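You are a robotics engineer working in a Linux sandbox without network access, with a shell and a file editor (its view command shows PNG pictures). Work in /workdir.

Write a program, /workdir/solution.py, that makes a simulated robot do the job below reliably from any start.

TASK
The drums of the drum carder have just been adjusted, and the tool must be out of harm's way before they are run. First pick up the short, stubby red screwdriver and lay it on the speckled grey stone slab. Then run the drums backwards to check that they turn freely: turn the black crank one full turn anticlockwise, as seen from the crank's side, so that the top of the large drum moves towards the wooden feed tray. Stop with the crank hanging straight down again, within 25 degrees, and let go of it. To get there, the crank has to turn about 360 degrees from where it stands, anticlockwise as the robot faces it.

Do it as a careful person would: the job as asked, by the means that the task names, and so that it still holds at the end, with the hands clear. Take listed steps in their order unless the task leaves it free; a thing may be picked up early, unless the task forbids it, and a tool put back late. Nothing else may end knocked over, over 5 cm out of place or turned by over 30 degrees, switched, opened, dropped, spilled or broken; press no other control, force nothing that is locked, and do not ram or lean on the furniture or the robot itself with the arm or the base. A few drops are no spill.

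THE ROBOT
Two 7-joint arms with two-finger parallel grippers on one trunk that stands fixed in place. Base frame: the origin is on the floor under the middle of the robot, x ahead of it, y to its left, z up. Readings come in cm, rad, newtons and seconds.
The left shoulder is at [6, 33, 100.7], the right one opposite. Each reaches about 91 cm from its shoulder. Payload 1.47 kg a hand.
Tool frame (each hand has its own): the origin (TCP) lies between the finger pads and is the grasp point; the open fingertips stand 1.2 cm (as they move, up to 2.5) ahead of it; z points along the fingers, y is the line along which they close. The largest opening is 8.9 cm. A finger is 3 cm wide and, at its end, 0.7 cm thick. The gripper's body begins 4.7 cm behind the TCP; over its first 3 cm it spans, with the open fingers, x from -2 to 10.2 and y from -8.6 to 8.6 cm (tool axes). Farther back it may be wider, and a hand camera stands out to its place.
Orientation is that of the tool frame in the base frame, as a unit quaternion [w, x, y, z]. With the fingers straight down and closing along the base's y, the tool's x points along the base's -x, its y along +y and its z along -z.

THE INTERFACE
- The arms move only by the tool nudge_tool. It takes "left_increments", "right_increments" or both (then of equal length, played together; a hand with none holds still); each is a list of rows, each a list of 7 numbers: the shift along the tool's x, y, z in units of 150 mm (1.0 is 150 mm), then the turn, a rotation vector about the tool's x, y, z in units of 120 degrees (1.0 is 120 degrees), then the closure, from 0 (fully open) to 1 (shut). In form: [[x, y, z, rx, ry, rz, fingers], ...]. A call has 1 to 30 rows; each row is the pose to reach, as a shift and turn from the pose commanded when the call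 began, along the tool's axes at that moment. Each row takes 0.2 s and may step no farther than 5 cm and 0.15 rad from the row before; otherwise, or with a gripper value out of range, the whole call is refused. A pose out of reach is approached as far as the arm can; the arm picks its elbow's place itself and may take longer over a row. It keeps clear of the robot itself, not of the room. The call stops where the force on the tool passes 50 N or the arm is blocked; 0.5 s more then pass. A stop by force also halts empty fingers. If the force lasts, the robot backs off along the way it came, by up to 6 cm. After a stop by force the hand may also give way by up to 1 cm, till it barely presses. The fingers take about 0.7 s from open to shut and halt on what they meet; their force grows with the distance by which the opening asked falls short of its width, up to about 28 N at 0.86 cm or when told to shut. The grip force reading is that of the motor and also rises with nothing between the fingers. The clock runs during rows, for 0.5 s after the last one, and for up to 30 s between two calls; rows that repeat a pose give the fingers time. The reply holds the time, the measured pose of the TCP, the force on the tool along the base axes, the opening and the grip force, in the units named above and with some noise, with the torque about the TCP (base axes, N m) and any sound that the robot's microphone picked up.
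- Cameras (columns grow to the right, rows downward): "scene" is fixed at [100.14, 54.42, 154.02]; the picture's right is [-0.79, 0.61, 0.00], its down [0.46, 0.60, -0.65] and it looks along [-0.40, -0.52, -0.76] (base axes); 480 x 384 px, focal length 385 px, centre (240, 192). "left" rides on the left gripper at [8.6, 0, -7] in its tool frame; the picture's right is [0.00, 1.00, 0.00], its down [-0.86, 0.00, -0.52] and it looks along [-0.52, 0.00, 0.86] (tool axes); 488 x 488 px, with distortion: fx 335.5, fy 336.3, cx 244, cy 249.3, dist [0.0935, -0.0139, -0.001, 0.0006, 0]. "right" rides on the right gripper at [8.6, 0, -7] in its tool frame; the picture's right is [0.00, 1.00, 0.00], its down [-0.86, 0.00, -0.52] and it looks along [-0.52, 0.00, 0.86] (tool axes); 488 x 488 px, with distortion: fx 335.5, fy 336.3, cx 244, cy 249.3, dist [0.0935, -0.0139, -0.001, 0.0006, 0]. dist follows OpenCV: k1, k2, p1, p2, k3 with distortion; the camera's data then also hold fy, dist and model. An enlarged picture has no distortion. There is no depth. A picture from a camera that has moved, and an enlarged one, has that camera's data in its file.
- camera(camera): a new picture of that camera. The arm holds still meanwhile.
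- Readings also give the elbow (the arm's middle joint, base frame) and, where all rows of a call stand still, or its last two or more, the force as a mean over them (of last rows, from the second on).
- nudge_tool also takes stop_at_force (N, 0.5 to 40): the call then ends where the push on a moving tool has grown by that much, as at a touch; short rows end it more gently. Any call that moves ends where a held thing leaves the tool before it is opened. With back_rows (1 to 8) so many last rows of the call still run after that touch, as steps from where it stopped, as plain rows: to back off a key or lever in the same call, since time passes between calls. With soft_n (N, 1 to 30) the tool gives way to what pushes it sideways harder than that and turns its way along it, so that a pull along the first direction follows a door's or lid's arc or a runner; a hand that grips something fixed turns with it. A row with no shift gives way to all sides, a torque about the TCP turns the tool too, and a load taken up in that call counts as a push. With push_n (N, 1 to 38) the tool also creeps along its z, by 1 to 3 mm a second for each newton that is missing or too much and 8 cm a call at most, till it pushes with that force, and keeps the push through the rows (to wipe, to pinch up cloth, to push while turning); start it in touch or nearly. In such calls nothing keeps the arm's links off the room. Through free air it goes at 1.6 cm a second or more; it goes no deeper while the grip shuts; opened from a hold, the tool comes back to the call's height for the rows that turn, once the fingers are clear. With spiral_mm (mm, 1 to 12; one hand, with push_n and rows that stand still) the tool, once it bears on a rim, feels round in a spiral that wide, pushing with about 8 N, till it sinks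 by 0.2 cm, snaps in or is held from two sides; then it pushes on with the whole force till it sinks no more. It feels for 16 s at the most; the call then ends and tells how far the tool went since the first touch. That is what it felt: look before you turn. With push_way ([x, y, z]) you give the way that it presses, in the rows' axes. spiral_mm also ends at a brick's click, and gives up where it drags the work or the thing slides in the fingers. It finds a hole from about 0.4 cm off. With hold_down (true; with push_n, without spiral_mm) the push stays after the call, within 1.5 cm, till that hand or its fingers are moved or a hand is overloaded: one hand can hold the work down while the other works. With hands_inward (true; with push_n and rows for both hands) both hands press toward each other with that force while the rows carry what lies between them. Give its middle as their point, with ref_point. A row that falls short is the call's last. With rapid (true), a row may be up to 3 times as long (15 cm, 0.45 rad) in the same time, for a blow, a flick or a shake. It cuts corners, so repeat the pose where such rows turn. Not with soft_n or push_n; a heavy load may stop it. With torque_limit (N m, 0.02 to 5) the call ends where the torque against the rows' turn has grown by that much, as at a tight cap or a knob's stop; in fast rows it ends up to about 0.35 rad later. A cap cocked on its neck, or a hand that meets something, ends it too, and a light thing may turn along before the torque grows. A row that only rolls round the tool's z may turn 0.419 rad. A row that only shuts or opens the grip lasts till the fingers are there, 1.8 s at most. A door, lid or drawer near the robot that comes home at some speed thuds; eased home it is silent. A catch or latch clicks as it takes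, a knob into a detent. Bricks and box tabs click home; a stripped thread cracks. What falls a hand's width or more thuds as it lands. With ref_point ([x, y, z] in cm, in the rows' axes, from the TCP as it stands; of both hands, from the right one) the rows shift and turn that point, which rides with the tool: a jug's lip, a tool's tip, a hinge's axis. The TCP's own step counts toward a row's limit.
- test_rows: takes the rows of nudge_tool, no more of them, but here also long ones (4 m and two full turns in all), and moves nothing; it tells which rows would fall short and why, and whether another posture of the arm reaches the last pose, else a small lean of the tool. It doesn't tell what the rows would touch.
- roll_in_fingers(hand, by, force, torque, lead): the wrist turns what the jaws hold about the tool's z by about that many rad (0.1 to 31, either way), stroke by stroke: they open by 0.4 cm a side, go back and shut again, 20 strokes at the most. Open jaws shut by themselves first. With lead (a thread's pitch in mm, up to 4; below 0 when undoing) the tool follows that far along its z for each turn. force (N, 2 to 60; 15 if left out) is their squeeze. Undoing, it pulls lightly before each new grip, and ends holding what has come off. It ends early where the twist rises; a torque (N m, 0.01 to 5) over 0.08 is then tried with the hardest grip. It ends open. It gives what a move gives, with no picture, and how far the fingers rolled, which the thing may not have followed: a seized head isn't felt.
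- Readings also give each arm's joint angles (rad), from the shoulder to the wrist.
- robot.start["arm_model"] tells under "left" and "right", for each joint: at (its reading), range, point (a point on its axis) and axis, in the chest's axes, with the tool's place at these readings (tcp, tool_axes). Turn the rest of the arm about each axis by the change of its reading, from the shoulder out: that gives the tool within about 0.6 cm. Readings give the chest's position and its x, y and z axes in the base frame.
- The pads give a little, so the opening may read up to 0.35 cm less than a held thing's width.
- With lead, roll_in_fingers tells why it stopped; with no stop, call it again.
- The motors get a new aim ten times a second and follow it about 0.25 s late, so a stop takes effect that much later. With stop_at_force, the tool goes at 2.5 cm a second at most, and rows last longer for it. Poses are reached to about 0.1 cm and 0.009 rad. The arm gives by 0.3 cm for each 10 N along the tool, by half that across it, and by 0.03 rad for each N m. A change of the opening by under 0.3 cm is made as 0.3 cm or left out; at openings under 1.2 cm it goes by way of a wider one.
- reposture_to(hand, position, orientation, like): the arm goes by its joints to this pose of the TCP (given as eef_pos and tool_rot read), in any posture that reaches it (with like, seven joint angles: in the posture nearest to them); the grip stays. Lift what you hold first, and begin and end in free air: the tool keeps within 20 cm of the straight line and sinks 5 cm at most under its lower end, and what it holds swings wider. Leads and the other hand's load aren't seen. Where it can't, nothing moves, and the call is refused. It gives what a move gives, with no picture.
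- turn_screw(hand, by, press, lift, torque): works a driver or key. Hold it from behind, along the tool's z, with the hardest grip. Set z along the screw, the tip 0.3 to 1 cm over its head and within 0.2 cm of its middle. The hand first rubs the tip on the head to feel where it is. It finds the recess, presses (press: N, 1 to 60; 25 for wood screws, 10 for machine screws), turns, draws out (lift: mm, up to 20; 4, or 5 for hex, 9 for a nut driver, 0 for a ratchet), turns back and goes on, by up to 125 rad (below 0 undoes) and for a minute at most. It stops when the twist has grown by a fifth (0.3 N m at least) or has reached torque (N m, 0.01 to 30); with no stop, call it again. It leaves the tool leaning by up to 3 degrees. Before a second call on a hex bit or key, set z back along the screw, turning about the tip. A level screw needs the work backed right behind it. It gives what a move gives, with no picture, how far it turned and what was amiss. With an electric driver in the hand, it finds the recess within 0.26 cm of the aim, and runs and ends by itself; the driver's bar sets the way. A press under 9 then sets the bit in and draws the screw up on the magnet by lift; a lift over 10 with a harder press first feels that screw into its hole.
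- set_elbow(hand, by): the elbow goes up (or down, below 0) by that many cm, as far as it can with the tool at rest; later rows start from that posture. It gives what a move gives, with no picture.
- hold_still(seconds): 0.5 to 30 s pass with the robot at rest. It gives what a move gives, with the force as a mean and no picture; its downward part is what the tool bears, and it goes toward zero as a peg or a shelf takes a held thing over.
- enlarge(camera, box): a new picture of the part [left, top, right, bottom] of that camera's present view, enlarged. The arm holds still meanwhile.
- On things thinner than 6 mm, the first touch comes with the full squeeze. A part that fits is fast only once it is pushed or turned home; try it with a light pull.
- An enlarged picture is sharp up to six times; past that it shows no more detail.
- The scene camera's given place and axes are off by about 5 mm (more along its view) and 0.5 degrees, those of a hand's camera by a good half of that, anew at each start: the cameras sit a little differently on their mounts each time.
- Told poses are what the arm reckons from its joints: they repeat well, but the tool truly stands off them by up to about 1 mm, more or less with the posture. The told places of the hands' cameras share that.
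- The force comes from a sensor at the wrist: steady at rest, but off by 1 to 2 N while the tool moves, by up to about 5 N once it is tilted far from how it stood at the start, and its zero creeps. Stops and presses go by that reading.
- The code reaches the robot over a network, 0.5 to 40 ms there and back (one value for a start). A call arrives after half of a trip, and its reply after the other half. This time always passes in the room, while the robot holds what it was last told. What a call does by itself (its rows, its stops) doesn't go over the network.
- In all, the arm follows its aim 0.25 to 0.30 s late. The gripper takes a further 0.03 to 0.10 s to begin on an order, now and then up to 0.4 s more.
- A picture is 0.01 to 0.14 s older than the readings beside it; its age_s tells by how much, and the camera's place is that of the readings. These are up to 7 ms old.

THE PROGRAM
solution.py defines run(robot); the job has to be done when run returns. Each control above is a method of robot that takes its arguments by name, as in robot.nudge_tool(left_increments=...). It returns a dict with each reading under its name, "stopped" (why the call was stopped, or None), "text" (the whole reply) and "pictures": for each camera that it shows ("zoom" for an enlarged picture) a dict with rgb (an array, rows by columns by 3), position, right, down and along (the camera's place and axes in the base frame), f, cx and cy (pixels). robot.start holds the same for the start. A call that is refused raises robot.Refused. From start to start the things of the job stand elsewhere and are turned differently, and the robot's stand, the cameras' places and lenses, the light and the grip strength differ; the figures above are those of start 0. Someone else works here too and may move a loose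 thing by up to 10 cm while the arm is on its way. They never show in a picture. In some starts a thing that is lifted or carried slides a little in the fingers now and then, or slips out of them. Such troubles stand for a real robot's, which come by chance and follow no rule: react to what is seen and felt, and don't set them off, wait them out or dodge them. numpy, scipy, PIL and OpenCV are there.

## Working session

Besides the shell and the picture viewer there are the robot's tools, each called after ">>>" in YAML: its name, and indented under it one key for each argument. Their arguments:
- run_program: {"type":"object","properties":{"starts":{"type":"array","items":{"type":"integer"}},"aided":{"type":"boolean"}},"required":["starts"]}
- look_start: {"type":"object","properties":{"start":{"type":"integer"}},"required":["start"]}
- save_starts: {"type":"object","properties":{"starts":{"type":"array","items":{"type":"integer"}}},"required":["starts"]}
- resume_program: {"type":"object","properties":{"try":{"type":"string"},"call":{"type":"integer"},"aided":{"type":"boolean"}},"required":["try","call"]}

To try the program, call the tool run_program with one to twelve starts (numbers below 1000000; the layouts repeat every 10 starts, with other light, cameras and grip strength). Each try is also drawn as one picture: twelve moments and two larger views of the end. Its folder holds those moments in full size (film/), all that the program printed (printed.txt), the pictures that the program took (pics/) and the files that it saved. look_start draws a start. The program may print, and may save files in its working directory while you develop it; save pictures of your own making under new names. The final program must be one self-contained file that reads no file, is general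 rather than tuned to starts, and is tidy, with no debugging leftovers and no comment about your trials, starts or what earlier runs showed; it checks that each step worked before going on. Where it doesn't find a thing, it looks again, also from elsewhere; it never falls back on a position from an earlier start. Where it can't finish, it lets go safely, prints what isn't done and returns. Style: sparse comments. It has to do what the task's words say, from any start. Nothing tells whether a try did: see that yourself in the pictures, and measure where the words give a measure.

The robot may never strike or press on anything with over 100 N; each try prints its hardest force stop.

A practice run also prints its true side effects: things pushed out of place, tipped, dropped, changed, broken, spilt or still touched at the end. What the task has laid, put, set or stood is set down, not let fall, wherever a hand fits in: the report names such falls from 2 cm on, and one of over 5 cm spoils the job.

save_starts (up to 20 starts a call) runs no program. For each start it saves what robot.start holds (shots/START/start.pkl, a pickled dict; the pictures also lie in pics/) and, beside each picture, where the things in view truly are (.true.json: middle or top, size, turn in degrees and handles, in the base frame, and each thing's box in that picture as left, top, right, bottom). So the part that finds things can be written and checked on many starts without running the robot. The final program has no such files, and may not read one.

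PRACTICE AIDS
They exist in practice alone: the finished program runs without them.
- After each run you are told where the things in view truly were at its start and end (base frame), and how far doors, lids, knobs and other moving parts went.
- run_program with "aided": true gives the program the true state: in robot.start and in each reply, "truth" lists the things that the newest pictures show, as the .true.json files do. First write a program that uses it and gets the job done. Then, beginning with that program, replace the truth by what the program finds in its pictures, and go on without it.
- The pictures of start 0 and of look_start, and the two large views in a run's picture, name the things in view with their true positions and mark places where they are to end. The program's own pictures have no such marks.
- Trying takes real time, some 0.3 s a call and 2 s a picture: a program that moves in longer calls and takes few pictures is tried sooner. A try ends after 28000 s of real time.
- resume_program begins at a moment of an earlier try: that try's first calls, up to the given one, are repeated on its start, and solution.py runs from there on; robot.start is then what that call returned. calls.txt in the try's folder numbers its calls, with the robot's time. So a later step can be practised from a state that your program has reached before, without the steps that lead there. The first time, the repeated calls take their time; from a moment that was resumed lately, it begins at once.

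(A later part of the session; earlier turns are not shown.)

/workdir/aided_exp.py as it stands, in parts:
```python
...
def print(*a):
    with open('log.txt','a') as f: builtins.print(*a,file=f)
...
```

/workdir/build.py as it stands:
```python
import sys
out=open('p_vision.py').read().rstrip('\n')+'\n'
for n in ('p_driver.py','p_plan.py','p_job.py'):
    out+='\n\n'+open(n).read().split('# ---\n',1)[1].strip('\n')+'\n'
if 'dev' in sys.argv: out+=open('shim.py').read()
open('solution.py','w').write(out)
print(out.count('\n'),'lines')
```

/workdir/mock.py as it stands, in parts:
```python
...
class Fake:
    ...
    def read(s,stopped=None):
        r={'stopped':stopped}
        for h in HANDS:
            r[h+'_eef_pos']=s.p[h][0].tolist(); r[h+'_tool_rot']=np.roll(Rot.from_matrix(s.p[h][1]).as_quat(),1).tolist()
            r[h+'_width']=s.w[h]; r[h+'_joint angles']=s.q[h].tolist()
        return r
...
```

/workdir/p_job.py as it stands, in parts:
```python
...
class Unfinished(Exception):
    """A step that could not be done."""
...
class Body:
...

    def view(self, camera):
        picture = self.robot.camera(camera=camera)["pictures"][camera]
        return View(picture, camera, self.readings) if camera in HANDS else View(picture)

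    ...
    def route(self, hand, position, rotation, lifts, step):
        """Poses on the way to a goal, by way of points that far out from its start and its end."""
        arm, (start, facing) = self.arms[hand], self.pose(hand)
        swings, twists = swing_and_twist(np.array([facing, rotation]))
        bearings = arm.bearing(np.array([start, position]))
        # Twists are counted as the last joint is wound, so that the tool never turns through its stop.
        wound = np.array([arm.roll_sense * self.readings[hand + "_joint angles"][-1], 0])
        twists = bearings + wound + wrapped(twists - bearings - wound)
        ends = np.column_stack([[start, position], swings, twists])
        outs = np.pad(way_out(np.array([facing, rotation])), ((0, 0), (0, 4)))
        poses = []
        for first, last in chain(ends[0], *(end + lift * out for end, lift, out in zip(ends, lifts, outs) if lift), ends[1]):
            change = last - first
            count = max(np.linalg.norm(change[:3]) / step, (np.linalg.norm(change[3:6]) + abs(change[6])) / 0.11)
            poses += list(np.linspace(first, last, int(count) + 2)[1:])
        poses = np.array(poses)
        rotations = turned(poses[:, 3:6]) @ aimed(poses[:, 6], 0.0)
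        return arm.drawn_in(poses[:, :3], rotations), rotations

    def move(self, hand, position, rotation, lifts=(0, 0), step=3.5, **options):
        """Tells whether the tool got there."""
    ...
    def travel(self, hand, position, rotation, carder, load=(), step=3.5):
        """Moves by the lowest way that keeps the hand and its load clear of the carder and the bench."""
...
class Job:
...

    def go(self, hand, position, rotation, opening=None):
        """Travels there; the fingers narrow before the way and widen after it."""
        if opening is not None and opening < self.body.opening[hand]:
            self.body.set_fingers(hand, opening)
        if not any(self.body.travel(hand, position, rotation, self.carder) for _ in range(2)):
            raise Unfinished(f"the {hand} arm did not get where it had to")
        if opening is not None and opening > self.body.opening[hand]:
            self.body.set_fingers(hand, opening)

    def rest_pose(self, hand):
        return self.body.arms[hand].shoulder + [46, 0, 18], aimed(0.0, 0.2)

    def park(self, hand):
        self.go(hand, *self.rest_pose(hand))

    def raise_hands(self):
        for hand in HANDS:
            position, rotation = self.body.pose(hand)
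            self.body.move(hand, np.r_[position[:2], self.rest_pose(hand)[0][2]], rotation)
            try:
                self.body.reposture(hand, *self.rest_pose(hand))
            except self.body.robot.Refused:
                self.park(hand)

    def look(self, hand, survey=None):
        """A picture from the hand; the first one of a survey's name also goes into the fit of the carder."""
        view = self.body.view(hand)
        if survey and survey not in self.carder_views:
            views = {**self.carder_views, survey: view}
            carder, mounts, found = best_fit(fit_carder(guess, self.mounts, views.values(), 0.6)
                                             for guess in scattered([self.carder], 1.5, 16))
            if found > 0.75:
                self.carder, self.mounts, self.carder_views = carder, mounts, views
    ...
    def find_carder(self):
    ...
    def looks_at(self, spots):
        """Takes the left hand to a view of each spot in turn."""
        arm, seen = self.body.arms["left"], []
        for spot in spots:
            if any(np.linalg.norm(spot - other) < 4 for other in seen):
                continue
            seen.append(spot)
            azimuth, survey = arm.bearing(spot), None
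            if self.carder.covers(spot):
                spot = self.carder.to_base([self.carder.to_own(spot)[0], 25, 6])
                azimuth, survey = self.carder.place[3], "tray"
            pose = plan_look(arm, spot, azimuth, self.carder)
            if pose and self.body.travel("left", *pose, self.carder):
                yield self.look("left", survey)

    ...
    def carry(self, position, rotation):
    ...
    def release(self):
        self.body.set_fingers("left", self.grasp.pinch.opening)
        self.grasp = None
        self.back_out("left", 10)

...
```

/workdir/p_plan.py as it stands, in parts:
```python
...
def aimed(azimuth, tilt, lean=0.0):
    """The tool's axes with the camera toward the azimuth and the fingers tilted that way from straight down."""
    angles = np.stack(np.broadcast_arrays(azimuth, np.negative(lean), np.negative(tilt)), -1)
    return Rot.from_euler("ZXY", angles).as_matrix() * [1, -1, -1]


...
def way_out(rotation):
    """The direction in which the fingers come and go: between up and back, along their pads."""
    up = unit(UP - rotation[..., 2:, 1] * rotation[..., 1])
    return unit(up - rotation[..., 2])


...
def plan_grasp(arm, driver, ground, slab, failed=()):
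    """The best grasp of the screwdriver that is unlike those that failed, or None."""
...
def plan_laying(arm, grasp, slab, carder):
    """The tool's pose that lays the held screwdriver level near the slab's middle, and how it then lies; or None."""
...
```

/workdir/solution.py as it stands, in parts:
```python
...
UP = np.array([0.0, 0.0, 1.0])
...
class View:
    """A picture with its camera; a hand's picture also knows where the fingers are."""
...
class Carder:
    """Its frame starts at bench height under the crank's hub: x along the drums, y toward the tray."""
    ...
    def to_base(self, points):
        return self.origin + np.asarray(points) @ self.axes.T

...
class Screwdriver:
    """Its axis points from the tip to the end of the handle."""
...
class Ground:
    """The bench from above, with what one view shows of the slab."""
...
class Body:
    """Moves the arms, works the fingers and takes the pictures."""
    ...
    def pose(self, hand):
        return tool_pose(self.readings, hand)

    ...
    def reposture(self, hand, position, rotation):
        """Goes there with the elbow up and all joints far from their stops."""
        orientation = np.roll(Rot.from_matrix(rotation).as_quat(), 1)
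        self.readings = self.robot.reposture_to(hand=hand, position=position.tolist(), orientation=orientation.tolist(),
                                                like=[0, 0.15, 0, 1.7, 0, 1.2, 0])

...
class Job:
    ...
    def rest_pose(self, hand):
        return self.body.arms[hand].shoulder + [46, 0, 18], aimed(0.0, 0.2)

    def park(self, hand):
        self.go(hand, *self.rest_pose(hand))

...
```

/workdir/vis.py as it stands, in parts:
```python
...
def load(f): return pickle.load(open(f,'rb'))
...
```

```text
truly, at the start (base frame, cm): stubby screwdriver middle [83.8, -6.3, 85.9], turned 135.0 degrees; granite slab middle [80.4, 30.9, 80.8], turned -20.0 degrees; crank middle [55.8, -12.2, 87.0], turned to 0.0 degrees (shut 0.0, open 360.0); crank side rear block screw middle [57.3, -16.5, 93.2], turned to -0.0 degrees (shut 0.0, open 360.0); yellow hold-down lever middle [50.2, -26.2, 88.8], turned to 0.0 degrees (shut 0.0, open 90.0); crank side bearing block middle [58.6, -15.2, 91.1], slid to -0.08 (shut -0.2, open 0.4); hold-down jaw middle [52.1, -24.1, 87.9], slid to -0.01 (shut -0.1, open 0.2); crank side front block screw middle [62.5, -11.3, 93.2], turned to -0.0 degrees (shut 0.0, open 360.0); crank grip middle [51.1, -9.3, 79.8], turned to 0.0 degrees (shut 0.0, open 360.0); rear cap screw middle [67.1, -6.7, 92.9], turned to -0.0 degrees (shut 0.0, open 360.0); fibre guard middle [68.4, -7.9, 92.9], slid to 0.0 (shut 0.0, open 0.8); fibre guard screw middle [68.4, -8.0, 92.8], turned to -0.0 degrees (shut 0.0, open 360.0); ink pad middle [39.6, 30.4, 80.8], turned 135.0 degrees; large drum middle [68.2, -23.9, 90.0], turned to 0.0 degrees (shut 0.0, open 360.0); front cap screw middle [71.8, -1.9, 92.9], turned to -0.0 degrees (shut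 0.0, open 360.0); drum carder middle [74.4, -18.3, 87.7], turned 135.0 degrees
truly, at the end (base frame, cm): stubby screwdriver middle [79.3, 31.7, 82.9], turned 138.0 degrees; granite slab middle [80.4, 30.9, 80.8], turned -20.0 degrees; crank middle [55.9, -12.1, 87.0], turned to -358.8 degrees (shut 0.0, open 360.0); yellow hold-down lever middle [50.2, -26.2, 88.8], turned to 0.0 degrees (shut 0.0, open 90.0); crank side rear block screw middle [57.3, -16.5, 93.2], turned to 0.0 degrees (shut 0.0, open 360.0); hold-down jaw middle [52.1, -24.1, 87.9], slid to -0.01 (shut -0.1, open 0.2); crank side bearing block middle [58.6, -15.2, 91.1], slid to -0.08 (shut -0.2, open 0.4); large drum middle [68.2, -23.9, 90.0], turned to -358.8 degrees (shut 0.0, open 360.0); crank side front block screw middle [62.5, -11.3, 93.2], turned to 0.0 degrees (shut 0.0, open 360.0); sponge middle [55.2, 42.4, 81.6]; fibre guard middle [68.4, -7.9, 92.9], slid to 0.0 (shut 0.0, open 0.8); ink pad middle [39.6, 30.4, 80.8], turned 135.0 degrees; drum carder middle [74.4, -18.3, 87.7], turned 135.0 degrees; small drum middle [78.8, -15.2, 88.9], turned to -71.8 degrees (shut 0.0, open 360.0)
truly, parts that move: crank turns from 0 (shut) to 360 (open) degrees: 0 at the start, -358.8 to 1.2 on the way, -358.8 at the end; crank side rear block screw turns from 0 (shut) to 360 (open) degrees: -0 at the start, -0 to -0 on the way, 0 at the end; yellow hold-down lever turns from 0 (shut) to 90 (open) degrees: 0 at the start, 0 to 0 on the way, 0 at the end; crank side bearing block slides from -2 (shut) to 4 (open) mm: -0.8 at the start, -0.8 to -0.8 on the way, -0.8 at the end; hold-down jaw slides from -1 (shut) to 2 (open) mm: -0.1 at the start, -0.1 to -0.1 on the way, -0.1 at the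 end; crank side front block screw turns from 0 (shut) to 360 (open) degrees: -0 at the start, -0 to -0 on the way, 0 at the end; crank grip turns from 0 (shut) to 360 (open) degrees: 0 at the start, -359.8 to 0.4 on the way, -359.8 at the end; rear cap screw turns from 0 (shut) to 360 (open) degrees: -0 at the start, -0 to -0 on the way, -0 at the end

start 6125: the program ran to its end; ended at 134 s after 73 calls; force stops 0; side effects: none; picture: runs/023_start6125/film.png
truly, at the start (base frame, cm): stubby screwdriver middle [73.2, -9.9, 85.9], turned 135.0 degrees; granite slab middle [50.2, 12.0, 80.8], turned 138.0 degrees; crank middle [45.2, -15.7, 87.0], turned to 0.0 degrees (shut 0.0, open 360.0); crank side rear block screw middle [46.7, -20.1, 93.2], turned to -0.0 degrees (shut 0.0, open 360.0); crank side bearing block middle [48.0, -18.7, 91.1], slid to -0.08 (shut -0.2, open 0.4); crank side front block screw middle [51.9, -14.9, 93.2], turned to -0.0 degrees (shut 0.0, open 360.0); yellow hold-down lever middle [39.6, -29.7, 88.8], turned to 0.0 degrees (shut 0.0, open 90.0); hold-down jaw middle [41.5, -27.7, 87.9], slid to -0.01 (shut -0.1, open 0.2); rear cap screw middle [56.5, -10.3, 92.9], turned to -0.0 degrees (shut 0.0, open 360.0); fibre guard middle [57.8, -11.4, 92.9], slid to 0.0 (shut 0.0, open 0.8); fibre guard screw middle [57.8, -11.5, 92.8], turned to -0.0 degrees (shut 0.0, open 360.0); front cap screw middle [61.2, -5.4, 92.9], turned to -0.0 degrees (shut 0.0, open 360.0); large drum middle [57.6, -27.5, 90.0], turned to 0.0 degrees (shut 0.0, open 360.0); crank grip middle [40.5, -12.9, 79.8], turned to 0.0 degrees (shut 0.0, open 360.0); ink pad middle [29.0, 26.9, 80.8], turned 135.0 degrees; drum carder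 middle [63.8, -21.8, 87.7], turned 135.0 degrees
truly, at the end (base frame, cm): stubby screwdriver middle [52.4, 11.6, 82.9], turned 134.0 degrees; granite slab middle [50.2, 12.0, 80.8], turned 138.0 degrees; crank middle [45.3, -15.7, 87.0], turned to -358.9 degrees (shut 0.0, open 360.0); pulley side rear block screw middle [65.7, -39.0, 93.2], turned to 0.0 degrees (shut 0.0, open 360.0); large drum middle [57.6, -27.5, 90.0], turned to -358.9 degrees (shut 0.0, open 360.0); crank side front block screw middle [51.9, -14.9, 93.2], turned to 0.0 degrees (shut 0.0, open 360.0); crank side bearing block middle [48.0, -18.7, 91.1], slid to -0.08 (shut -0.2, open 0.4); pulley side bearing block middle [66.9, -37.7, 91.1], slid to 0.01 (shut -0.2, open 0.4); pulley side front block screw middle [70.8, -33.8, 93.2], turned to 0.0 degrees (shut 0.0, open 360.0); yellow hold-down lever middle [39.6, -29.7, 88.8], turned to 0.0 degrees (shut 0.0, open 90.0); hold-down jaw middle [41.5, -27.7, 87.9], slid to -0.01 (shut -0.1, open 0.2); fibre guard middle [57.8, -11.4, 92.9], slid to 0.0 (shut 0.0, open 0.8); fibre guard screw middle [57.8, -11.5, 92.8], turned to 0.0 degrees (shut 0.0, open 360.0); rear cap screw middle [56.5, -10.3, 92.9], turned to 0.0 degrees (shut 0.0, open 360.0); small drum middle [68.2, -18.7, 88.9], turned to -71.8 degrees (shut 0.0, open 360.0); drum carder middle [63.8, -21.8, 87.7], turned 135.0 degrees
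truly, parts that move: crank turns from 0 (shut) to 360 (open) degrees: 0 at the start, -358.9 to 1.2 on the way, -358.9 at the end; crank side rear block screw turns from 0 (shut) to 360 (open) degrees: -0 at the start, -0 to -0 on the way, 0 at the end; crank side bearing block slides from -2 (shut) to 4 (open) mm: -0.8 at the start, -0.8 to -0.8 on the way, -0.8 at the end; crank side front block screw turns from 0 (shut) to 360 (open) degrees: -0 at the start, -0 to -0 on the way, 0 at the end; yellow hold-down lever turns from 0 (shut) to 90 (open) degrees: 0 at the start, 0 to 0 on the way, 0 at the end; hold-down jaw slides from -1 (shut) to 2 (open) mm: -0.1 at the start, -0.1 to -0.1 on the way, -0.1 at the end; rear cap screw turns from 0 (shut) to 360 (open) degrees: -0 at the start, -0 to -0 on the way, 0 at the end; fibre guard slides from 0 (shut) to 8 (open) mm: 0 at the start, 0 to 0 on the way, 0 at the end

start 6236: the program ran to its end; ended at 100 s after 49 calls; force stops 0; side effects: none; picture: runs/023_start6236/film.png
truly, at the start (base frame, cm): stubby screwdriver middle [73.2, -9.9, 85.9], turned 135.0 degrees; granite slab middle [47.1, 14.2, 80.8], turned -42.0 degrees; crank middle [45.2, -15.7, 87.0], turned to 0.0 degrees (shut 0.0, open 360.0); crank side rear block screw middle [46.7, -20.1, 93.2], turned to -0.0 degrees (shut 0.0, open 360.0); yellow hold-down lever middle [39.6, -29.7, 88.8], turned to 0.0 degrees (shut 0.0, open 90.0); hold-down jaw middle [41.5, -27.7, 87.9], slid to -0.01 (shut -0.1, open 0.2); crank side bearing block middle [48.0, -18.7, 91.1], slid to -0.08 (shut -0.2, open 0.4); crank side front block screw middle [51.9, -14.9, 93.2], turned to -0.0 degrees (shut 0.0, open 360.0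); large drum middle [57.6, -27.5, 90.0], turned to 0.0 degrees (shut 0.0, open 360.0); rear cap screw middle [56.5, -10.3, 92.9], turned to -0.0 degrees (shut 0.0, open 360.0); fibre guard screw middle [57.8, -11.5, 92.8], turned to -0.0 degrees (shut 0.0, open 360.0); fibre guard middle [57.8, -11.4, 92.9], slid to 0.0 (shut 0.0, open 0.8); crank grip middle [40.5, -12.9, 79.8], turned to 0.0 degrees (shut 0.0, open 360.0); front cap screw middle [61.2, -5.4, 92.9], turned to -0.0 degrees (shut 0.0, open 360.0); ink pad middle [29.0, 26.9, 80.8], turned 135.0 degrees; pulley side rear block screw middle [65.7, -39.0, 93.2], turned to -0.0 degrees (shut 0.0, open 360.0)
truly, at the end (base frame, cm): stubby screwdriver middle [47.2, 14.7, 82.9], turned 135.0 degrees; granite slab middle [47.1, 14.2, 80.8], turned -42.0 degrees; crank middle [45.2, -15.7, 87.0], turned to -359.3 degrees (shut 0.0, open 360.0); crank side rear block screw middle [46.7, -20.1, 93.2], turned to 0.0 degrees (shut 0.0, open 360.0); pulley side rear block screw middle [65.6, -39.0, 93.2], turned to 0.0 degrees (shut 0.0, open 360.0); large drum middle [57.6, -27.5, 90.0], turned to -359.3 degrees (shut 0.0, open 360.0); crank side front block screw middle [51.9, -14.9, 93.2], turned to 0.0 degrees (shut 0.0, open 360.0); crank side bearing block middle [48.0, -18.7, 91.1], slid to -0.08 (shut -0.2, open 0.4); pulley side bearing block middle [66.9, -37.7, 91.1], slid to 0.01 (shut -0.2, open 0.4); pulley side front block screw middle [70.8, -33.8, 93.2], turned to 0.0 degrees (shut 0.0, open 360.0); yellow hold-down lever middle [39.6, -29.7, 88.8], turned to 0.0 degrees (shut 0.0, open 90.0); hold-down jaw middle [41.5, -27.7, 87.9], slid to -0.01 (shut -0.1, open 0.2); fibre guard middle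 [57.8, -11.4, 92.9], slid to 0.0 (shut 0.0, open 0.8); fibre guard screw middle [57.8, -11.5, 92.8], turned to 0.0 degrees (shut 0.0, open 360.0); rear cap screw middle [56.5, -10.3, 92.9], turned to 0.0 degrees (shut 0.0, open 360.0); small drum middle [68.2, -18.7, 88.9], turned to -71.9 degrees (shut 0.0, open 360.0)
truly, parts that move: crank turns from 0 (shut) to 360 (open) degrees: 0 at the start, -359.3 to 0.8 on the way, -359.3 at the end; crank side rear block screw turns from 0 (shut) to 360 (open) degrees: -0 at the start, -0 to -0 on the way, 0 at the end; yellow hold-down lever turns from 0 (shut) to 90 (open) degrees: 0 at the start, 0 to 0 on the way, 0 at the end; hold-down jaw slides from -1 (shut) to 2 (open) mm: -0.1 at the start, -0.1 to -0.1 on the way, -0.1 at the end; crank side bearing block slides from -2 (shut) to 4 (open) mm: -0.8 at the start, -0.8 to -0.8 on the way, -0.8 at the end; crank side front block screw turns from 0 (shut) to 360 (open) degrees: -0 at the start, -0 to -0 on the way, 0 at the end; large drum turns from 0 (shut) to 360 (open) degrees: 0 at the start, -359.3 to 0.8 on the way, -359.3 at the end; rear cap screw turns from 0 (shut) to 360 (open) degrees: -0 at the start, -0 to -0 on the way, 0 at the end
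```

```bash
cd /workdir && cp solution.py solution_v2.py; ls runs/023_start5786; cut -c1-260 runs/023_start5786/calls.txt | tail -22
```

```text
calls.txt
film
film.png
pics
printed.txt
solution.py
18 29.6 s camera
19 32.4 s nudge_tool
20 32.4 s camera
21 34.2 s nudge_tool
22 34.2 s camera
23 35.8 s nudge_tool
24 36.7 s nudge_tool
25 40.1 s nudge_tool
26 44.1 s nudge_tool
27 44.1 s camera
28 45.8 s nudge_tool
29 45.8 s camera
30 47.5 s nudge_tool
31 48.9 s nudge_tool
32 48.9 s camera
33 50.4 s nudge_tool
34 52.0 s nudge_tool
35 52.0 s camera
36 56.0 s nudge_tool
37 56.8 s nudge_tool
38 57.5 s nudge_tool
39 58.2 s nudge_tool
```

View /workdir/runs/023_start5786/film.png

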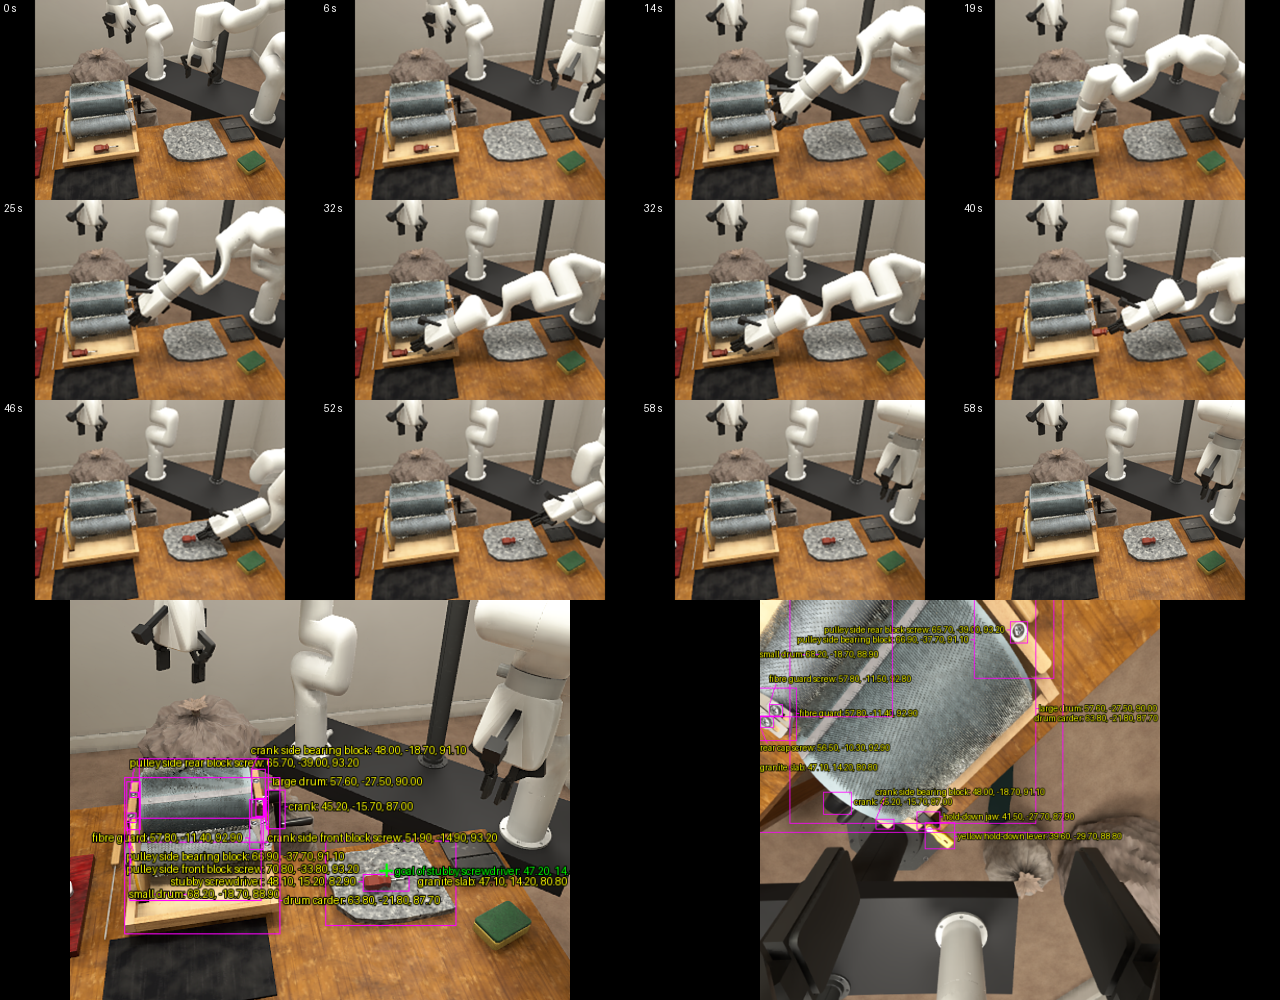

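```bash
cd /workdir && python3 build.py >/dev/null && cat >> solution.py <<'E'


def run(robot):
    np.set_printoptions(precision=2, suppress=True, linewidth=200)
    print(robot.start.keys())
    print(robot.start["left_eef_pos"], robot.start["left_joint angles"], robot.start["left_elbow"])
    start = dict(robot.start)
    import pickle
    start["arm_model"] = start.get("arm_model") or pickle.load(open("/workdir/shots/6/start.pkl", "rb"))["arm_model"]
    print(start["arm_model"]["left"]["range"])
    robot.start = start
    job = Job(robot)
    job.body.opening["left"] = 1.7
    job.carder = Carder([45.92, -15.57, 79.96, np.radians(-45)])
    play = Body.play
    def logged(self, hand, s, positions, rotations, **o):
        r = play(self, hand, s, positions, rotations, **o)
        there, facing = self.pose(hand)
        print(len(positions), positions[-1], there, Rot.from_matrix(facing.T @ rotations[-1]).magnitude(), self.readings["left_joint angles"], self.readings["left_elbow"], self.readings["stopped"])
        print(self.readings["text"][:400])
        return r
    Body.play = logged
    try:
        job.park("left")
    except Unfinished as e:
        print(e)
        job.body.reposture("left", *job.rest_pose("left"))
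        print(job.body.readings["text"][:600], job.body.readings["left_joint angles"])
E
ls shots | head -3
```

```text
0
1
10
```

>>> resume_program:
  try: "023_start5786"
  call: 35

```text
start 5786: the program ran to its end; ended at 64 s after 3 calls; force stops 0; side effects: none; picture: runs/024_start5786/film.png
truly, at the start (base frame, cm): stubby screwdriver middle [73.2, -9.9, 85.9], turned 135.0 degrees; granite slab middle [47.1, 14.2, 80.8], turned -42.0 degrees; crank middle [45.2, -15.7, 87.0], turned to 0.0 degrees (shut 0.0, open 360.0); crank side rear block screw middle [46.7, -20.1, 93.2], turned to -0.0 degrees (shut 0.0, open 360.0); yellow hold-down lever middle [39.6, -29.7, 88.8], turned to 0.0 degrees (shut 0.0, open 90.0); crank side bearing block middle [48.0, -18.7, 91.1], slid to -0.08 (shut -0.2, open 0.4); hold-down jaw middle [41.5, -27.7, 87.9], slid to -0.01 (shut -0.1, open 0.2); crank side front block screw middle [51.9, -14.9, 93.2], turned to -0.0 degrees (shut 0.0, open 360.0); large drum middle [57.6, -27.5, 90.0], turned to 0.0 degrees (shut 0.0, open 360.0); rear cap screw middle [56.5, -10.3, 92.9], turned to -0.0 degrees (shut 0.0, open 360.0); front cap screw middle [61.2, -5.4, 92.9], turned to -0.0 degrees (shut 0.0, open 360.0); fibre guard middle [57.8, -11.4, 92.9], slid to 0.0 (shut 0.0, open 0.8); fibre guard screw middle [57.8, -11.5, 92.8], turned to -0.0 degrees (shut 0.0, open 360.0); ink pad middle [29.0, 26.9, 80.8], turned 135.0 degrees; pulley side rear block screw middle [65.7, -39.0, 93.2], turned to -0.0 degrees (shut 0.0, open 360.0); crank grip middle [40.5, -12.9, 79.8], turned to 0.0 degrees (shut 0.0, open 360.0)
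truly, at the end (base frame, cm): stubby screwdriver middle [48.1, 15.2, 82.9], turned 133.0 degrees; granite slab middle [47.1, 14.2, 80.8], turned -42.0 degrees; crank middle [45.2, -15.7, 87.0], turned to 0.0 degrees (shut 0.0, open 360.0); pulley side rear block screw middle [65.7, -39.0, 93.2], turned to 0.0 degrees (shut 0.0, open 360.0); large drum middle [57.6, -27.5, 90.0], turned to 0.0 degrees (shut 0.0, open 360.0); crank side front block screw middle [51.9, -14.9, 93.2], turned to 0.0 degrees (shut 0.0, open 360.0); crank side bearing block middle [48.0, -18.7, 91.1], slid to -0.08 (shut -0.2, open 0.4); pulley side bearing block middle [66.9, -37.7, 91.1], slid to 0.01 (shut -0.2, open 0.4); pulley side front block screw middle [70.8, -33.8, 93.2], turned to 0.0 degrees (shut 0.0, open 360.0); yellow hold-down lever middle [39.6, -29.7, 88.8], turned to 0.0 degrees (shut 0.0, open 90.0); hold-down jaw middle [41.5, -27.7, 87.9], slid to -0.01 (shut -0.1, open 0.2); fibre guard middle [57.8, -11.4, 92.9], slid to 0.0 (shut 0.0, open 0.8); fibre guard screw middle [57.8, -11.5, 92.8], turned to 0.0 degrees (shut 0.0, open 360.0); rear cap screw middle [56.5, -10.3, 92.9], turned to 0.0 degrees (shut 0.0, open 360.0); small drum middle [68.2, -18.7, 88.9], turned to 0.0 degrees (shut 0.0, open 360.0); drum carder middle [63.8, -21.8, 87.7], turned 135.0 degrees
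truly, parts that move: crank turns from 0 (shut) to 360 (open) degrees: 0 at the start, 0 to 0 on the way, 0 at the end; crank side rear block screw turns from 0 (shut) to 360 (open) degrees: -0 at the start, -0 to -0 on the way, 0 at the end; yellow hold-down lever turns from 0 (shut) to 90 (open) degrees: 0 at the start, 0 to 0 on the way, 0 at the end; crank side bearing block slides from -2 (shut) to 4 (open) mm: -0.8 at the start, -0.8 to -0.8 on the way, -0.8 at the end; hold-down jaw slides from -1 (shut) to 2 (open) mm: -0.1 at the start, -0.1 to -0.1 on the way, -0.1 at the end; crank side front block screw turns from 0 (shut) to 360 (open) degrees: -0 at the start, -0 to -0 on the way, 0 at the end; large drum turns from 0 (shut) to 360 (open) degrees: 0 at the start, 0 to 0 on the way, 0 at the end; rear cap screw turns from 0 (shut) to 360 (open) degrees: -0 at the start, -0 to -0 on the way, 0 at the end
dict_keys(['stopped', 'text', 'clock', 'left_eef_pos', 'left_tool_rot', 'left_force', 'left_moment', 'left_width', 'left_gripper_force', 'left_joint angles', 'left_elbow', 'right_eef_pos', 'right_tool_rot', 'right_force', 'right_moment', 'right_width', 'right_gripper_force', 'right_joint angles', 'right_elbow', 'chest position', 'chest axes', 'taken', 'pictures', 'arm_model'])
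[41.45, 21.49, 92.66] [-0.983, 0.065, 0.595, 2.929, -1.262, -1.014, 0.105] [11.9, 36.59, 129.69]
[[-3.05433, 3.05433], [-2.02458, 2.05949], [-3.05433, 3.05433], [-0.05236, 3.15905], [-3.05433, 3.05433], [-1.65806, 3.10669], [-3.05433, 3.05433]]
17 [ 51.99  33.03 118.72] [ 51.38  32.58 117.42] 0.06051724145088091 [0.047, 0.426, -0.117, 0.834, -3.046, -1.651, 3.07] [22.79, 32.79, 125.2] None
clock: 56.9
left_eef_pos: [51.38, 32.58, 117.42]
left_tool_rot: [0.016, 0.993, -0.019, 0.117]
left_force: [0.1, 0.1, -0.4]
left_moment: [-0.01, -0.01, -0.01]
left_width: 1.68
left_gripper_force: 0.0
left_joint angles: [0.047, 0.426, -0.117, 0.834, -3.046, -1.651, 3.07]
left_elbow: [22.79, 32.79, 125.2]
left hand out of reach, approached as far as the arm can: row 17 (row 17: joint 5, 6, 7 at its e
1 [ 51.99  33.03 118.72] [ 51.34  32.53 117.46] 0.06051724145088091 [0.049, 0.424, -0.117, 0.834, -3.046, -1.651, 3.07] [22.79, 32.79, 125.2] None
clock: 57.7
left_eef_pos: [51.34, 32.53, 117.46]
left_tool_rot: [0.016, 0.993, -0.019, 0.117]
left_force: [-0.2, 0.1, -0.3]
left_moment: [-0.01, -0.04, 0.0]
left_width: 1.68
left_gripper_force: 0.0
left_joint angles: [0.049, 0.424, -0.117, 0.834, -3.046, -1.651, 3.07]
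left_elbow: [22.79, 32.79, 125.2]
left hand out of reach, approached as far as the arm can: row 1 (row 1: joint 5, 6, 7 at its end 
the left arm did not get where it had to
clock: 64.3
left_eef_pos: [51.97, 33.01, 118.69]
left_tool_rot: [0.0, 0.995, -0.001, 0.099]
left_force: [0.1, -0.1, -0.1]
left_moment: [0.02, 0.01, 0.01]
left_width: 1.68
left_gripper_force: 0.1
left_joint angles: [0.054, -0.168, -0.047, 1.646, -0.009, 1.466, 0.007]
left_elbow: [6.29, 33.2, 130.49]
right_eef_pos: [52.02, -32.98, 118.71]
right_tool_rot: [0.002, 0.995, 0.001, 0.098]
right_force: [0.0, -0.1, -0.1]
right_moment: [0.01, 0.0, -0.01]
right_width: 8.87
right_gripper_force: 0.2
right_joint angles: [0.012, -0.166, -0.009, 1.641, -0.005, 1.468, 0.003]
right_elbow: [6.42, -32.98, 130.49]
 [0.054, -0.168, -0.047, 1.646, -0.009, 1.466, 0.007]
```

```bash
cd /workdir && cp p_job.py p_job_v2.py && cp p_plan.py p_plan_v2.py && python3 - <<'E'
s=open('p_job.py').read()
def rep(a,b):
    global s
    assert s.count(a)==1,a
    s=s.replace(a,b)
rep('''    def view(self, camera):
''','''    def wrist_upset(self, hand):
        """Whether the wrist is bent or rolled over the other way round."""
        roll, bend = self.readings[hand + "_joint angles"][4:6]
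        return bend < 0 or abs(roll) > 2.2

    def view(self, camera):
''')
rep('''        wound = np.array([arm.roll_sense * self.readings[hand + "_joint angles"][-1], 0])
''','''        wound = np.array([0 if self.wrist_upset(hand) else arm.roll_sense * self.readings[hand + "_joint angles"][-1], 0])
''')
rep('''    def go(self, hand, position, rotation, opening=None):
''','''    def rest_pose(self, hand):
        return self.body.arms[hand].shoulder + [46, 0, 18], aimed(0.0, 0.2)

    def park(self, hand):
        """Takes the hand to its rest, and the arm back to its usual posture."""
        position, rotation = self.rest_pose(hand)
        if self.body.travel(hand, position, rotation, self.carder) and not self.body.wrist_upset(hand):
            return
        here, facing = self.body.pose(hand)
        self.body.travel(hand, np.r_[here[:2], position[2]], facing, self.carder)
        if self.body.pose(hand)[0][2] < position[2] - 12:
            raise Unfinished(f"the {hand} arm could not be raised")
        self.body.reposture(hand, position, rotation)

    def reach(self, hand, position, rotation):
        """Travels there, by way of the rest if the arm's posture is a hindrance; tells whether it arrived."""
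        if not self.body.wrist_upset(hand) and self.body.travel(hand, position, rotation, self.carder):
            return True
        self.park(hand)
        return any(self.body.travel(hand, position, rotation, self.carder) for _ in range(2))

    def go(self, hand, position, rotation, opening=None):
''')
rep('''        if not any(self.body.travel(hand, position, rotation, self.carder) for _ in range(2)):
            raise''','''        if not self.reach(hand, position, rotation):
            raise''')
rep('''    def rest_pose(self, hand):
        return self.body.arms[hand].shoulder + [46, 0, 18], aimed(0.0, 0.2)

    def park(self, hand):
        self.go(hand, *self.rest_pose(hand))

''','')
rep('''if pose and self.body.travel("left", *pose, self.carder):''','''if pose and self.reach("left", *pose):''')
open('p_job.py','w').write(s)
E
cat > exp4.py <<'E'


def run(robot):
    np.set_printoptions(precision=1, suppress=True, linewidth=200)
    job = Job(robot); job.find_carder(); job.raise_hands()
    out = open('stress.txt', 'w')
    def say(*a): print(*a, file=out, flush=True)
    B = job.body; c = job.carder; ground = Ground(View(robot.start['pictures']['scene']), c)
    q = lambda: np.array(B.readings['left_joint angles'])
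    job.check_hold = lambda: None
    rp = B.reposture
    def rp2(*a): say('      reposture from', B.pose('left')[0], q()); rp(*a)
    B.reposture = rp2
    for a, b, yaw in ((23, 24.6, -4), (24.6, 23, 3), (22.3, 22.5, 0), (24.6, 24.8, 0), (23.5, 21.7, -3)):
        d = Screwdriver(c.to_base([a, b, 5.93]), np.radians(-45 + yaw))
        g = plan_grasp(B.arms['left'], d, ground, job.slab)
        say(a, b, 'grasp', g and (np.degrees(g.shape[1:]), round(g.hold, 2)))
        if g is None or g.hold < 0.3: continue
        try:
            job.go('left', g.position + 7 * way_out(g.rotation), g.rotation, 0.6); say('   at', q())
            job.grasp = g
            p, R, laid = plan_laying(B.arms['left'], g, job.slab, c)
            t = B.readings['clock']
            job.carry(p + 4 * UP, R); say('   carried', q(), 'turn', round(np.degrees(laid.yaw - d.yaw)), 'off', (laid.centre - job.slab)[:2], 't', round(B.readings['clock'] - t, 1))
            say('   down', B.move('left', p + 0.8 * UP, R, step=0.7, stop_at_force=8), q())
            job.release(); say('   out', q())
        except Unfinished as e:
            say('   UNFINISHED', e, q(), B.readings['text'].split('\n')[-1][:200]); job.grasp = None
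        job.park('left'); say('   parked', q())
E
python3 build.py && cat exp4.py >> solution.py
```

```text
1247 lines
```

>>> run_program:
  starts: [6,5,2]
  aided: true

```text
start 6: the program ran to its end; ended at 141 s after 46 calls; force stops 0; side effects: none; picture: runs/025_start6/film.png
truly, at the start (base frame, cm): stubby screwdriver middle [73.2, -9.9, 85.9], turned 135.0 degrees; granite slab middle [47.1, 14.2, 80.8], turned -42.0 degrees; crank middle [45.2, -15.7, 87.0], turned to 0.0 degrees (shut 0.0, open 360.0); crank side rear block screw middle [46.7, -20.1, 93.2], turned to -0.0 degrees (shut 0.0, open 360.0); crank side bearing block middle [48.0, -18.7, 91.1], slid to -0.08 (shut -0.2, open 0.4); crank side front block screw middle [51.9, -14.9, 93.2], turned to -0.0 degrees (shut 0.0, open 360.0); yellow hold-down lever middle [39.6, -29.7, 88.8], turned to 0.0 degrees (shut 0.0, open 90.0); hold-down jaw middle [41.5, -27.7, 87.9], slid to -0.01 (shut -0.1, open 0.2); rear cap screw middle [56.5, -10.3, 92.9], turned to -0.0 degrees (shut 0.0, open 360.0); fibre guard middle [57.8, -11.4, 92.9], slid to 0.0 (shut 0.0, open 0.8); fibre guard screw middle [57.8, -11.5, 92.8], turned to -0.0 degrees (shut 0.0, open 360.0); large drum middle [57.6, -27.5, 90.0], turned to 0.0 degrees (shut 0.0, open 360.0); crank grip middle [40.5, -12.9, 79.8], turned to 0.0 degrees (shut 0.0, open 360.0); drum carder middle [63.8, -21.8, 87.7], turned 135.0 degrees; small drum middle [68.2, -18.7, 88.9], turned to 0.0 degrees (shut 0.0, open 360.0); ink pad middle [29.0, 26.9, 80.8], turned 135.0 degrees
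truly, at the end (base frame, cm): stubby screwdriver middle [73.2, -9.9, 85.9], turned 135.0 degrees; granite slab middle [47.1, 14.2, 80.8], turned -42.0 degrees; crank middle [45.2, -15.7, 87.0], turned to 0.0 degrees (shut 0.0, open 360.0); crank side rear block screw middle [46.7, -20.1, 93.2], turned to -0.0 degrees (shut 0.0, open 360.0); pulley side rear block screw middle [65.7, -39.0, 93.2], turned to -0.0 degrees (shut 0.0, open 360.0); large drum middle [57.6, -27.5, 90.0], turned to 0.0 degrees (shut 0.0, open 360.0); crank side front block screw middle [51.9, -14.9, 93.2], turned to -0.0 degrees (shut 0.0, open 360.0); crank side bearing block middle [48.0, -18.7, 91.1], slid to -0.08 (shut -0.2, open 0.4); pulley side bearing block middle [66.9, -37.7, 91.1], slid to 0.01 (shut -0.2, open 0.4); yellow hold-down lever middle [39.6, -29.7, 88.8], turned to 0.0 degrees (shut 0.0, open 90.0); hold-down jaw middle [41.5, -27.7, 87.9], slid to -0.01 (shut -0.1, open 0.2); fibre guard middle [57.8, -11.4, 92.9], slid to 0.0 (shut 0.0, open 0.8); fibre guard screw middle [57.8, -11.5, 92.8], turned to -0.0 degrees (shut 0.0, open 360.0); rear cap screw middle [56.5, -10.3, 92.9], turned to -0.0 degrees (shut 0.0, open 360.0); small drum middle [68.2, -18.7, 88.9], turned to 0.0 degrees (shut 0.0, open 360.0); drum carder middle [63.8, -21.8, 87.7], turned 135.0 degrees
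truly, parts that move: crank turns from 0 (shut) to 360 (open) degrees: 0 at the start, 0 to 0 on the way, 0 at the end; crank side rear block screw turns from 0 (shut) to 360 (open) degrees: -0 at the start, -0 to -0 on the way, -0 at the end; crank side bearing block slides from -2 (shut) to 4 (open) mm: -0.8 at the start, -0.8 to -0.8 on the way, -0.8 at the end; crank side front block screw turns from 0 (shut) to 360 (open) degrees: -0 at the start, -0 to -0 on the way, -0 at the end; yellow hold-down lever turns from 0 (shut) to 90 (open) degrees: 0 at the start, 0 to 0 on the way, 0 at the end; hold-down jaw slides from -1 (shut) to 2 (open) mm: -0.1 at the start, -0.1 to -0.1 on the way, -0.1 at the end; rear cap screw turns from 0 (shut) to 360 (open) degrees: -0 at the start, -0 to -0 on the way, -0 at the end; fibre guard slides from 0 (shut) to 8 (open) mm: 0 at the start, 0 to 0 on the way, 0 at the end

start 5: the program ran to its end; ended at 108 s after 36 calls; force stops 0; side effects: none; picture: runs/025_start5/film.png
truly, at the start (base frame, cm): stubby screwdriver middle [73.2, -9.9, 85.9], turned 135.0 degrees; granite slab middle [50.2, 12.0, 80.8], turned 138.0 degrees; crank middle [45.2, -15.7, 87.0], turned to 0.0 degrees (shut 0.0, open 360.0); crank side rear block screw middle [46.7, -20.1, 93.2], turned to -0.0 degrees (shut 0.0, open 360.0); yellow hold-down lever middle [39.6, -29.7, 88.8], turned to 0.0 degrees (shut 0.0, open 90.0); crank side bearing block middle [48.0, -18.7, 91.1], slid to -0.08 (shut -0.2, open 0.4); hold-down jaw middle [41.5, -27.7, 87.9], slid to -0.01 (shut -0.1, open 0.2); crank side front block screw middle [51.9, -14.9, 93.2], turned to -0.0 degrees (shut 0.0, open 360.0); large drum middle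 [57.6, -27.5, 90.0], turned to 0.0 degrees (shut 0.0, open 360.0); front cap screw middle [61.2, -5.4, 92.9], turned to -0.0 degrees (shut 0.0, open 360.0); fibre guard middle [57.8, -11.4, 92.9], slid to 0.0 (shut 0.0, open 0.8); ink pad middle [29.0, 26.9, 80.8], turned 135.0 degrees; sponge middle [44.5, 38.9, 81.6]; crank grip middle [40.5, -12.9, 79.8], turned to 0.0 degrees (shut 0.0, open 360.0); drum carder middle [63.8, -21.8, 87.7], turned 135.0 degrees; small drum middle [68.2, -18.7, 88.9], turned to 0.0 degrees (shut 0.0, open 360.0)
truly, at the end (base frame, cm): stubby screwdriver middle [73.2, -9.9, 85.9], turned 135.0 degrees; granite slab middle [50.2, 12.0, 80.8], turned 138.0 degrees; crank middle [45.2, -15.7, 87.0], turned to 0.0 degrees (shut 0.0, open 360.0); pulley side rear block screw middle [65.7, -39.0, 93.2], turned to -0.0 degrees (shut 0.0, open 360.0); large drum middle [57.6, -27.5, 90.0], turned to 0.0 degrees (shut 0.0, open 360.0); crank side bearing block middle [48.0, -18.7, 91.1], slid to -0.08 (shut -0.2, open 0.4); pulley side bearing block middle [66.9, -37.7, 91.1], slid to 0.01 (shut -0.2, open 0.4); yellow hold-down lever middle [39.6, -29.7, 88.8], turned to 0.0 degrees (shut 0.0, open 90.0); hold-down jaw middle [41.5, -27.7, 87.9], slid to -0.01 (shut -0.1, open 0.2); fibre guard middle [57.8, -11.4, 92.9], slid to 0.0 (shut 0.0, open 0.8); fibre guard screw middle [57.8, -11.5, 92.8], turned to -0.0 degrees (shut 0.0, open 360.0); rear cap screw middle [56.5, -10.3, 92.9], turned to -0.0 degrees (shut 0.0, open 360.0); small drum middle [68.2, -18.7, 88.9], turned to 0.0 degrees (shut 0.0, open 360.0); drum carder middle [63.8, -21.8, 87.7], turned 135.0 degrees; sponge middle [44.5, 38.9, 81.6]; front cap screw middle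 [61.2, -5.4, 92.9], turned to -0.0 degrees (shut 0.0, open 360.0)
truly, parts that move: crank turns from 0 (shut) to 360 (open) degrees: 0 at the start, 0 to 0 on the way, 0 at the end; crank side rear block screw turns from 0 (shut) to 360 (open) degrees: -0 at the start, -0 to -0 on the way, -0 at the end; yellow hold-down lever turns from 0 (shut) to 90 (open) degrees: 0 at the start, 0 to 0 on the way, 0 at the end; crank side bearing block slides from -2 (shut) to 4 (open) mm: -0.8 at the start, -0.8 to -0.8 on the way, -0.8 at the end; hold-down jaw slides from -1 (shut) to 2 (open) mm: -0.1 at the start, -0.1 to -0.1 on the way, -0.1 at the end; crank side front block screw turns from 0 (shut) to 360 (open) degrees: -0 at the start, -0 to -0 on the way, -0 at the end; large drum turns from 0 (shut) to 360 (open) degrees: 0 at the start, 0 to 0 on the way, 0 at the end; front cap screw turns from 0 (shut) to 360 (open) degrees: -0 at the start, -0 to -0 on the way, -0 at the end

start 2: the program ran to its end; ended at 102 s after 35 calls; force stops 0; side effects: none; picture: runs/025_start2/film.png
truly, at the start (base frame, cm): stubby screwdriver middle [73.2, -9.9, 85.9], turned 135.0 degrees; granite slab middle [54.6, 14.3, 80.8], turned 3.0 degrees; crank middle [45.2, -15.7, 87.0], turned to 0.0 degrees (shut 0.0, open 360.0); crank side rear block screw middle [46.7, -20.1, 93.2], turned to -0.0 degrees (shut 0.0, open 360.0); crank side bearing block middle [48.0, -18.7, 91.1], slid to -0.08 (shut -0.2, open 0.4); crank side front block screw middle [51.9, -14.9, 93.2], turned to -0.0 degrees (shut 0.0, open 360.0); yellow hold-down lever middle [39.6, -29.7, 88.8], turned to 0.0 degrees (shut 0.0, open 90.0); hold-down jaw middle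 [41.5, -27.7, 87.9], slid to -0.01 (shut -0.1, open 0.2); rear cap screw middle [56.5, -10.3, 92.9], turned to -0.0 degrees (shut 0.0, open 360.0); fibre guard middle [57.8, -11.4, 92.9], slid to 0.0 (shut 0.0, open 0.8); fibre guard screw middle [57.8, -11.5, 92.8], turned to -0.0 degrees (shut 0.0, open 360.0); ink pad middle [29.0, 26.9, 80.8], turned 135.0 degrees; large drum middle [57.6, -27.5, 90.0], turned to 0.0 degrees (shut 0.0, open 360.0); crank grip middle [40.5, -12.9, 79.8], turned to 0.0 degrees (shut 0.0, open 360.0); front cap screw middle [61.2, -5.4, 92.9], turned to -0.0 degrees (shut 0.0, open 360.0); sponge middle [44.5, 38.9, 81.6]
truly, at the end (base frame, cm): granite slab middle [61.2, 21.9, 80.8], turned 6.0 degrees; crank middle [45.2, -15.7, 87.0], turned to 0.0 degrees (shut 0.0, open 360.0); pulley side rear block screw middle [65.7, -39.0, 93.2], turned to -0.0 degrees (shut 0.0, open 360.0); large drum middle [57.6, -27.5, 90.0], turned to 0.0 degrees (shut 0.0, open 360.0); crank side bearing block middle [48.0, -18.7, 91.1], slid to -0.08 (shut -0.2, open 0.4); pulley side bearing block middle [66.9, -37.7, 91.1], slid to 0.01 (shut -0.2, open 0.4); yellow hold-down lever middle [39.6, -29.7, 88.8], turned to 0.0 degrees (shut 0.0, open 90.0); hold-down jaw middle [41.5, -27.7, 87.9], slid to -0.01 (shut -0.1, open 0.2); fibre guard middle [57.8, -11.4, 92.9], slid to 0.0 (shut 0.0, open 0.8); fibre guard screw middle [57.8, -11.5, 92.8], turned to -0.0 degrees (shut 0.0, open 360.0); rear cap screw middle [56.5, -10.3, 92.9], turned to -0.0 degrees (shut 0.0, open 360.0); small drum middle [68.2, -18.7, 88.9], turned to 0.0 degrees (shut 0.0, open 360.0); drum carder middle [63.8, -21.8, 87.7], turned 135.0 degrees; sponge middle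 [44.5, 38.9, 81.6]; front cap screw middle [61.2, -5.4, 92.9], turned to -0.0 degrees (shut 0.0, open 360.0); doffer pin middle [79.6, -33.0, 80.9], turned 134.0 degrees
truly, parts that move: crank turns from 0 (shut) to 360 (open) degrees: 0 at the start, 0 to 0 on the way, 0 at the end; crank side rear block screw turns from 0 (shut) to 360 (open) degrees: -0 at the start, -0 to -0 on the way, -0 at the end; crank side bearing block slides from -2 (shut) to 4 (open) mm: -0.8 at the start, -0.8 to -0.8 on the way, -0.8 at the end; crank side front block screw turns from 0 (shut) to 360 (open) degrees: -0 at the start, -0 to -0 on the way, -0 at the end; yellow hold-down lever turns from 0 (shut) to 90 (open) degrees: 0 at the start, 0 to 0 on the way, 0 at the end; hold-down jaw slides from -1 (shut) to 2 (open) mm: -0.1 at the start, -0.1 to -0.1 on the way, -0.1 at the end; rear cap screw turns from 0 (shut) to 360 (open) degrees: -0 at the start, -0 to -0 on the way, -0 at the end; fibre guard slides from 0 (shut) to 8 (open) mm: 0 at the start, 0 to 0 on the way, 0 at the end
```

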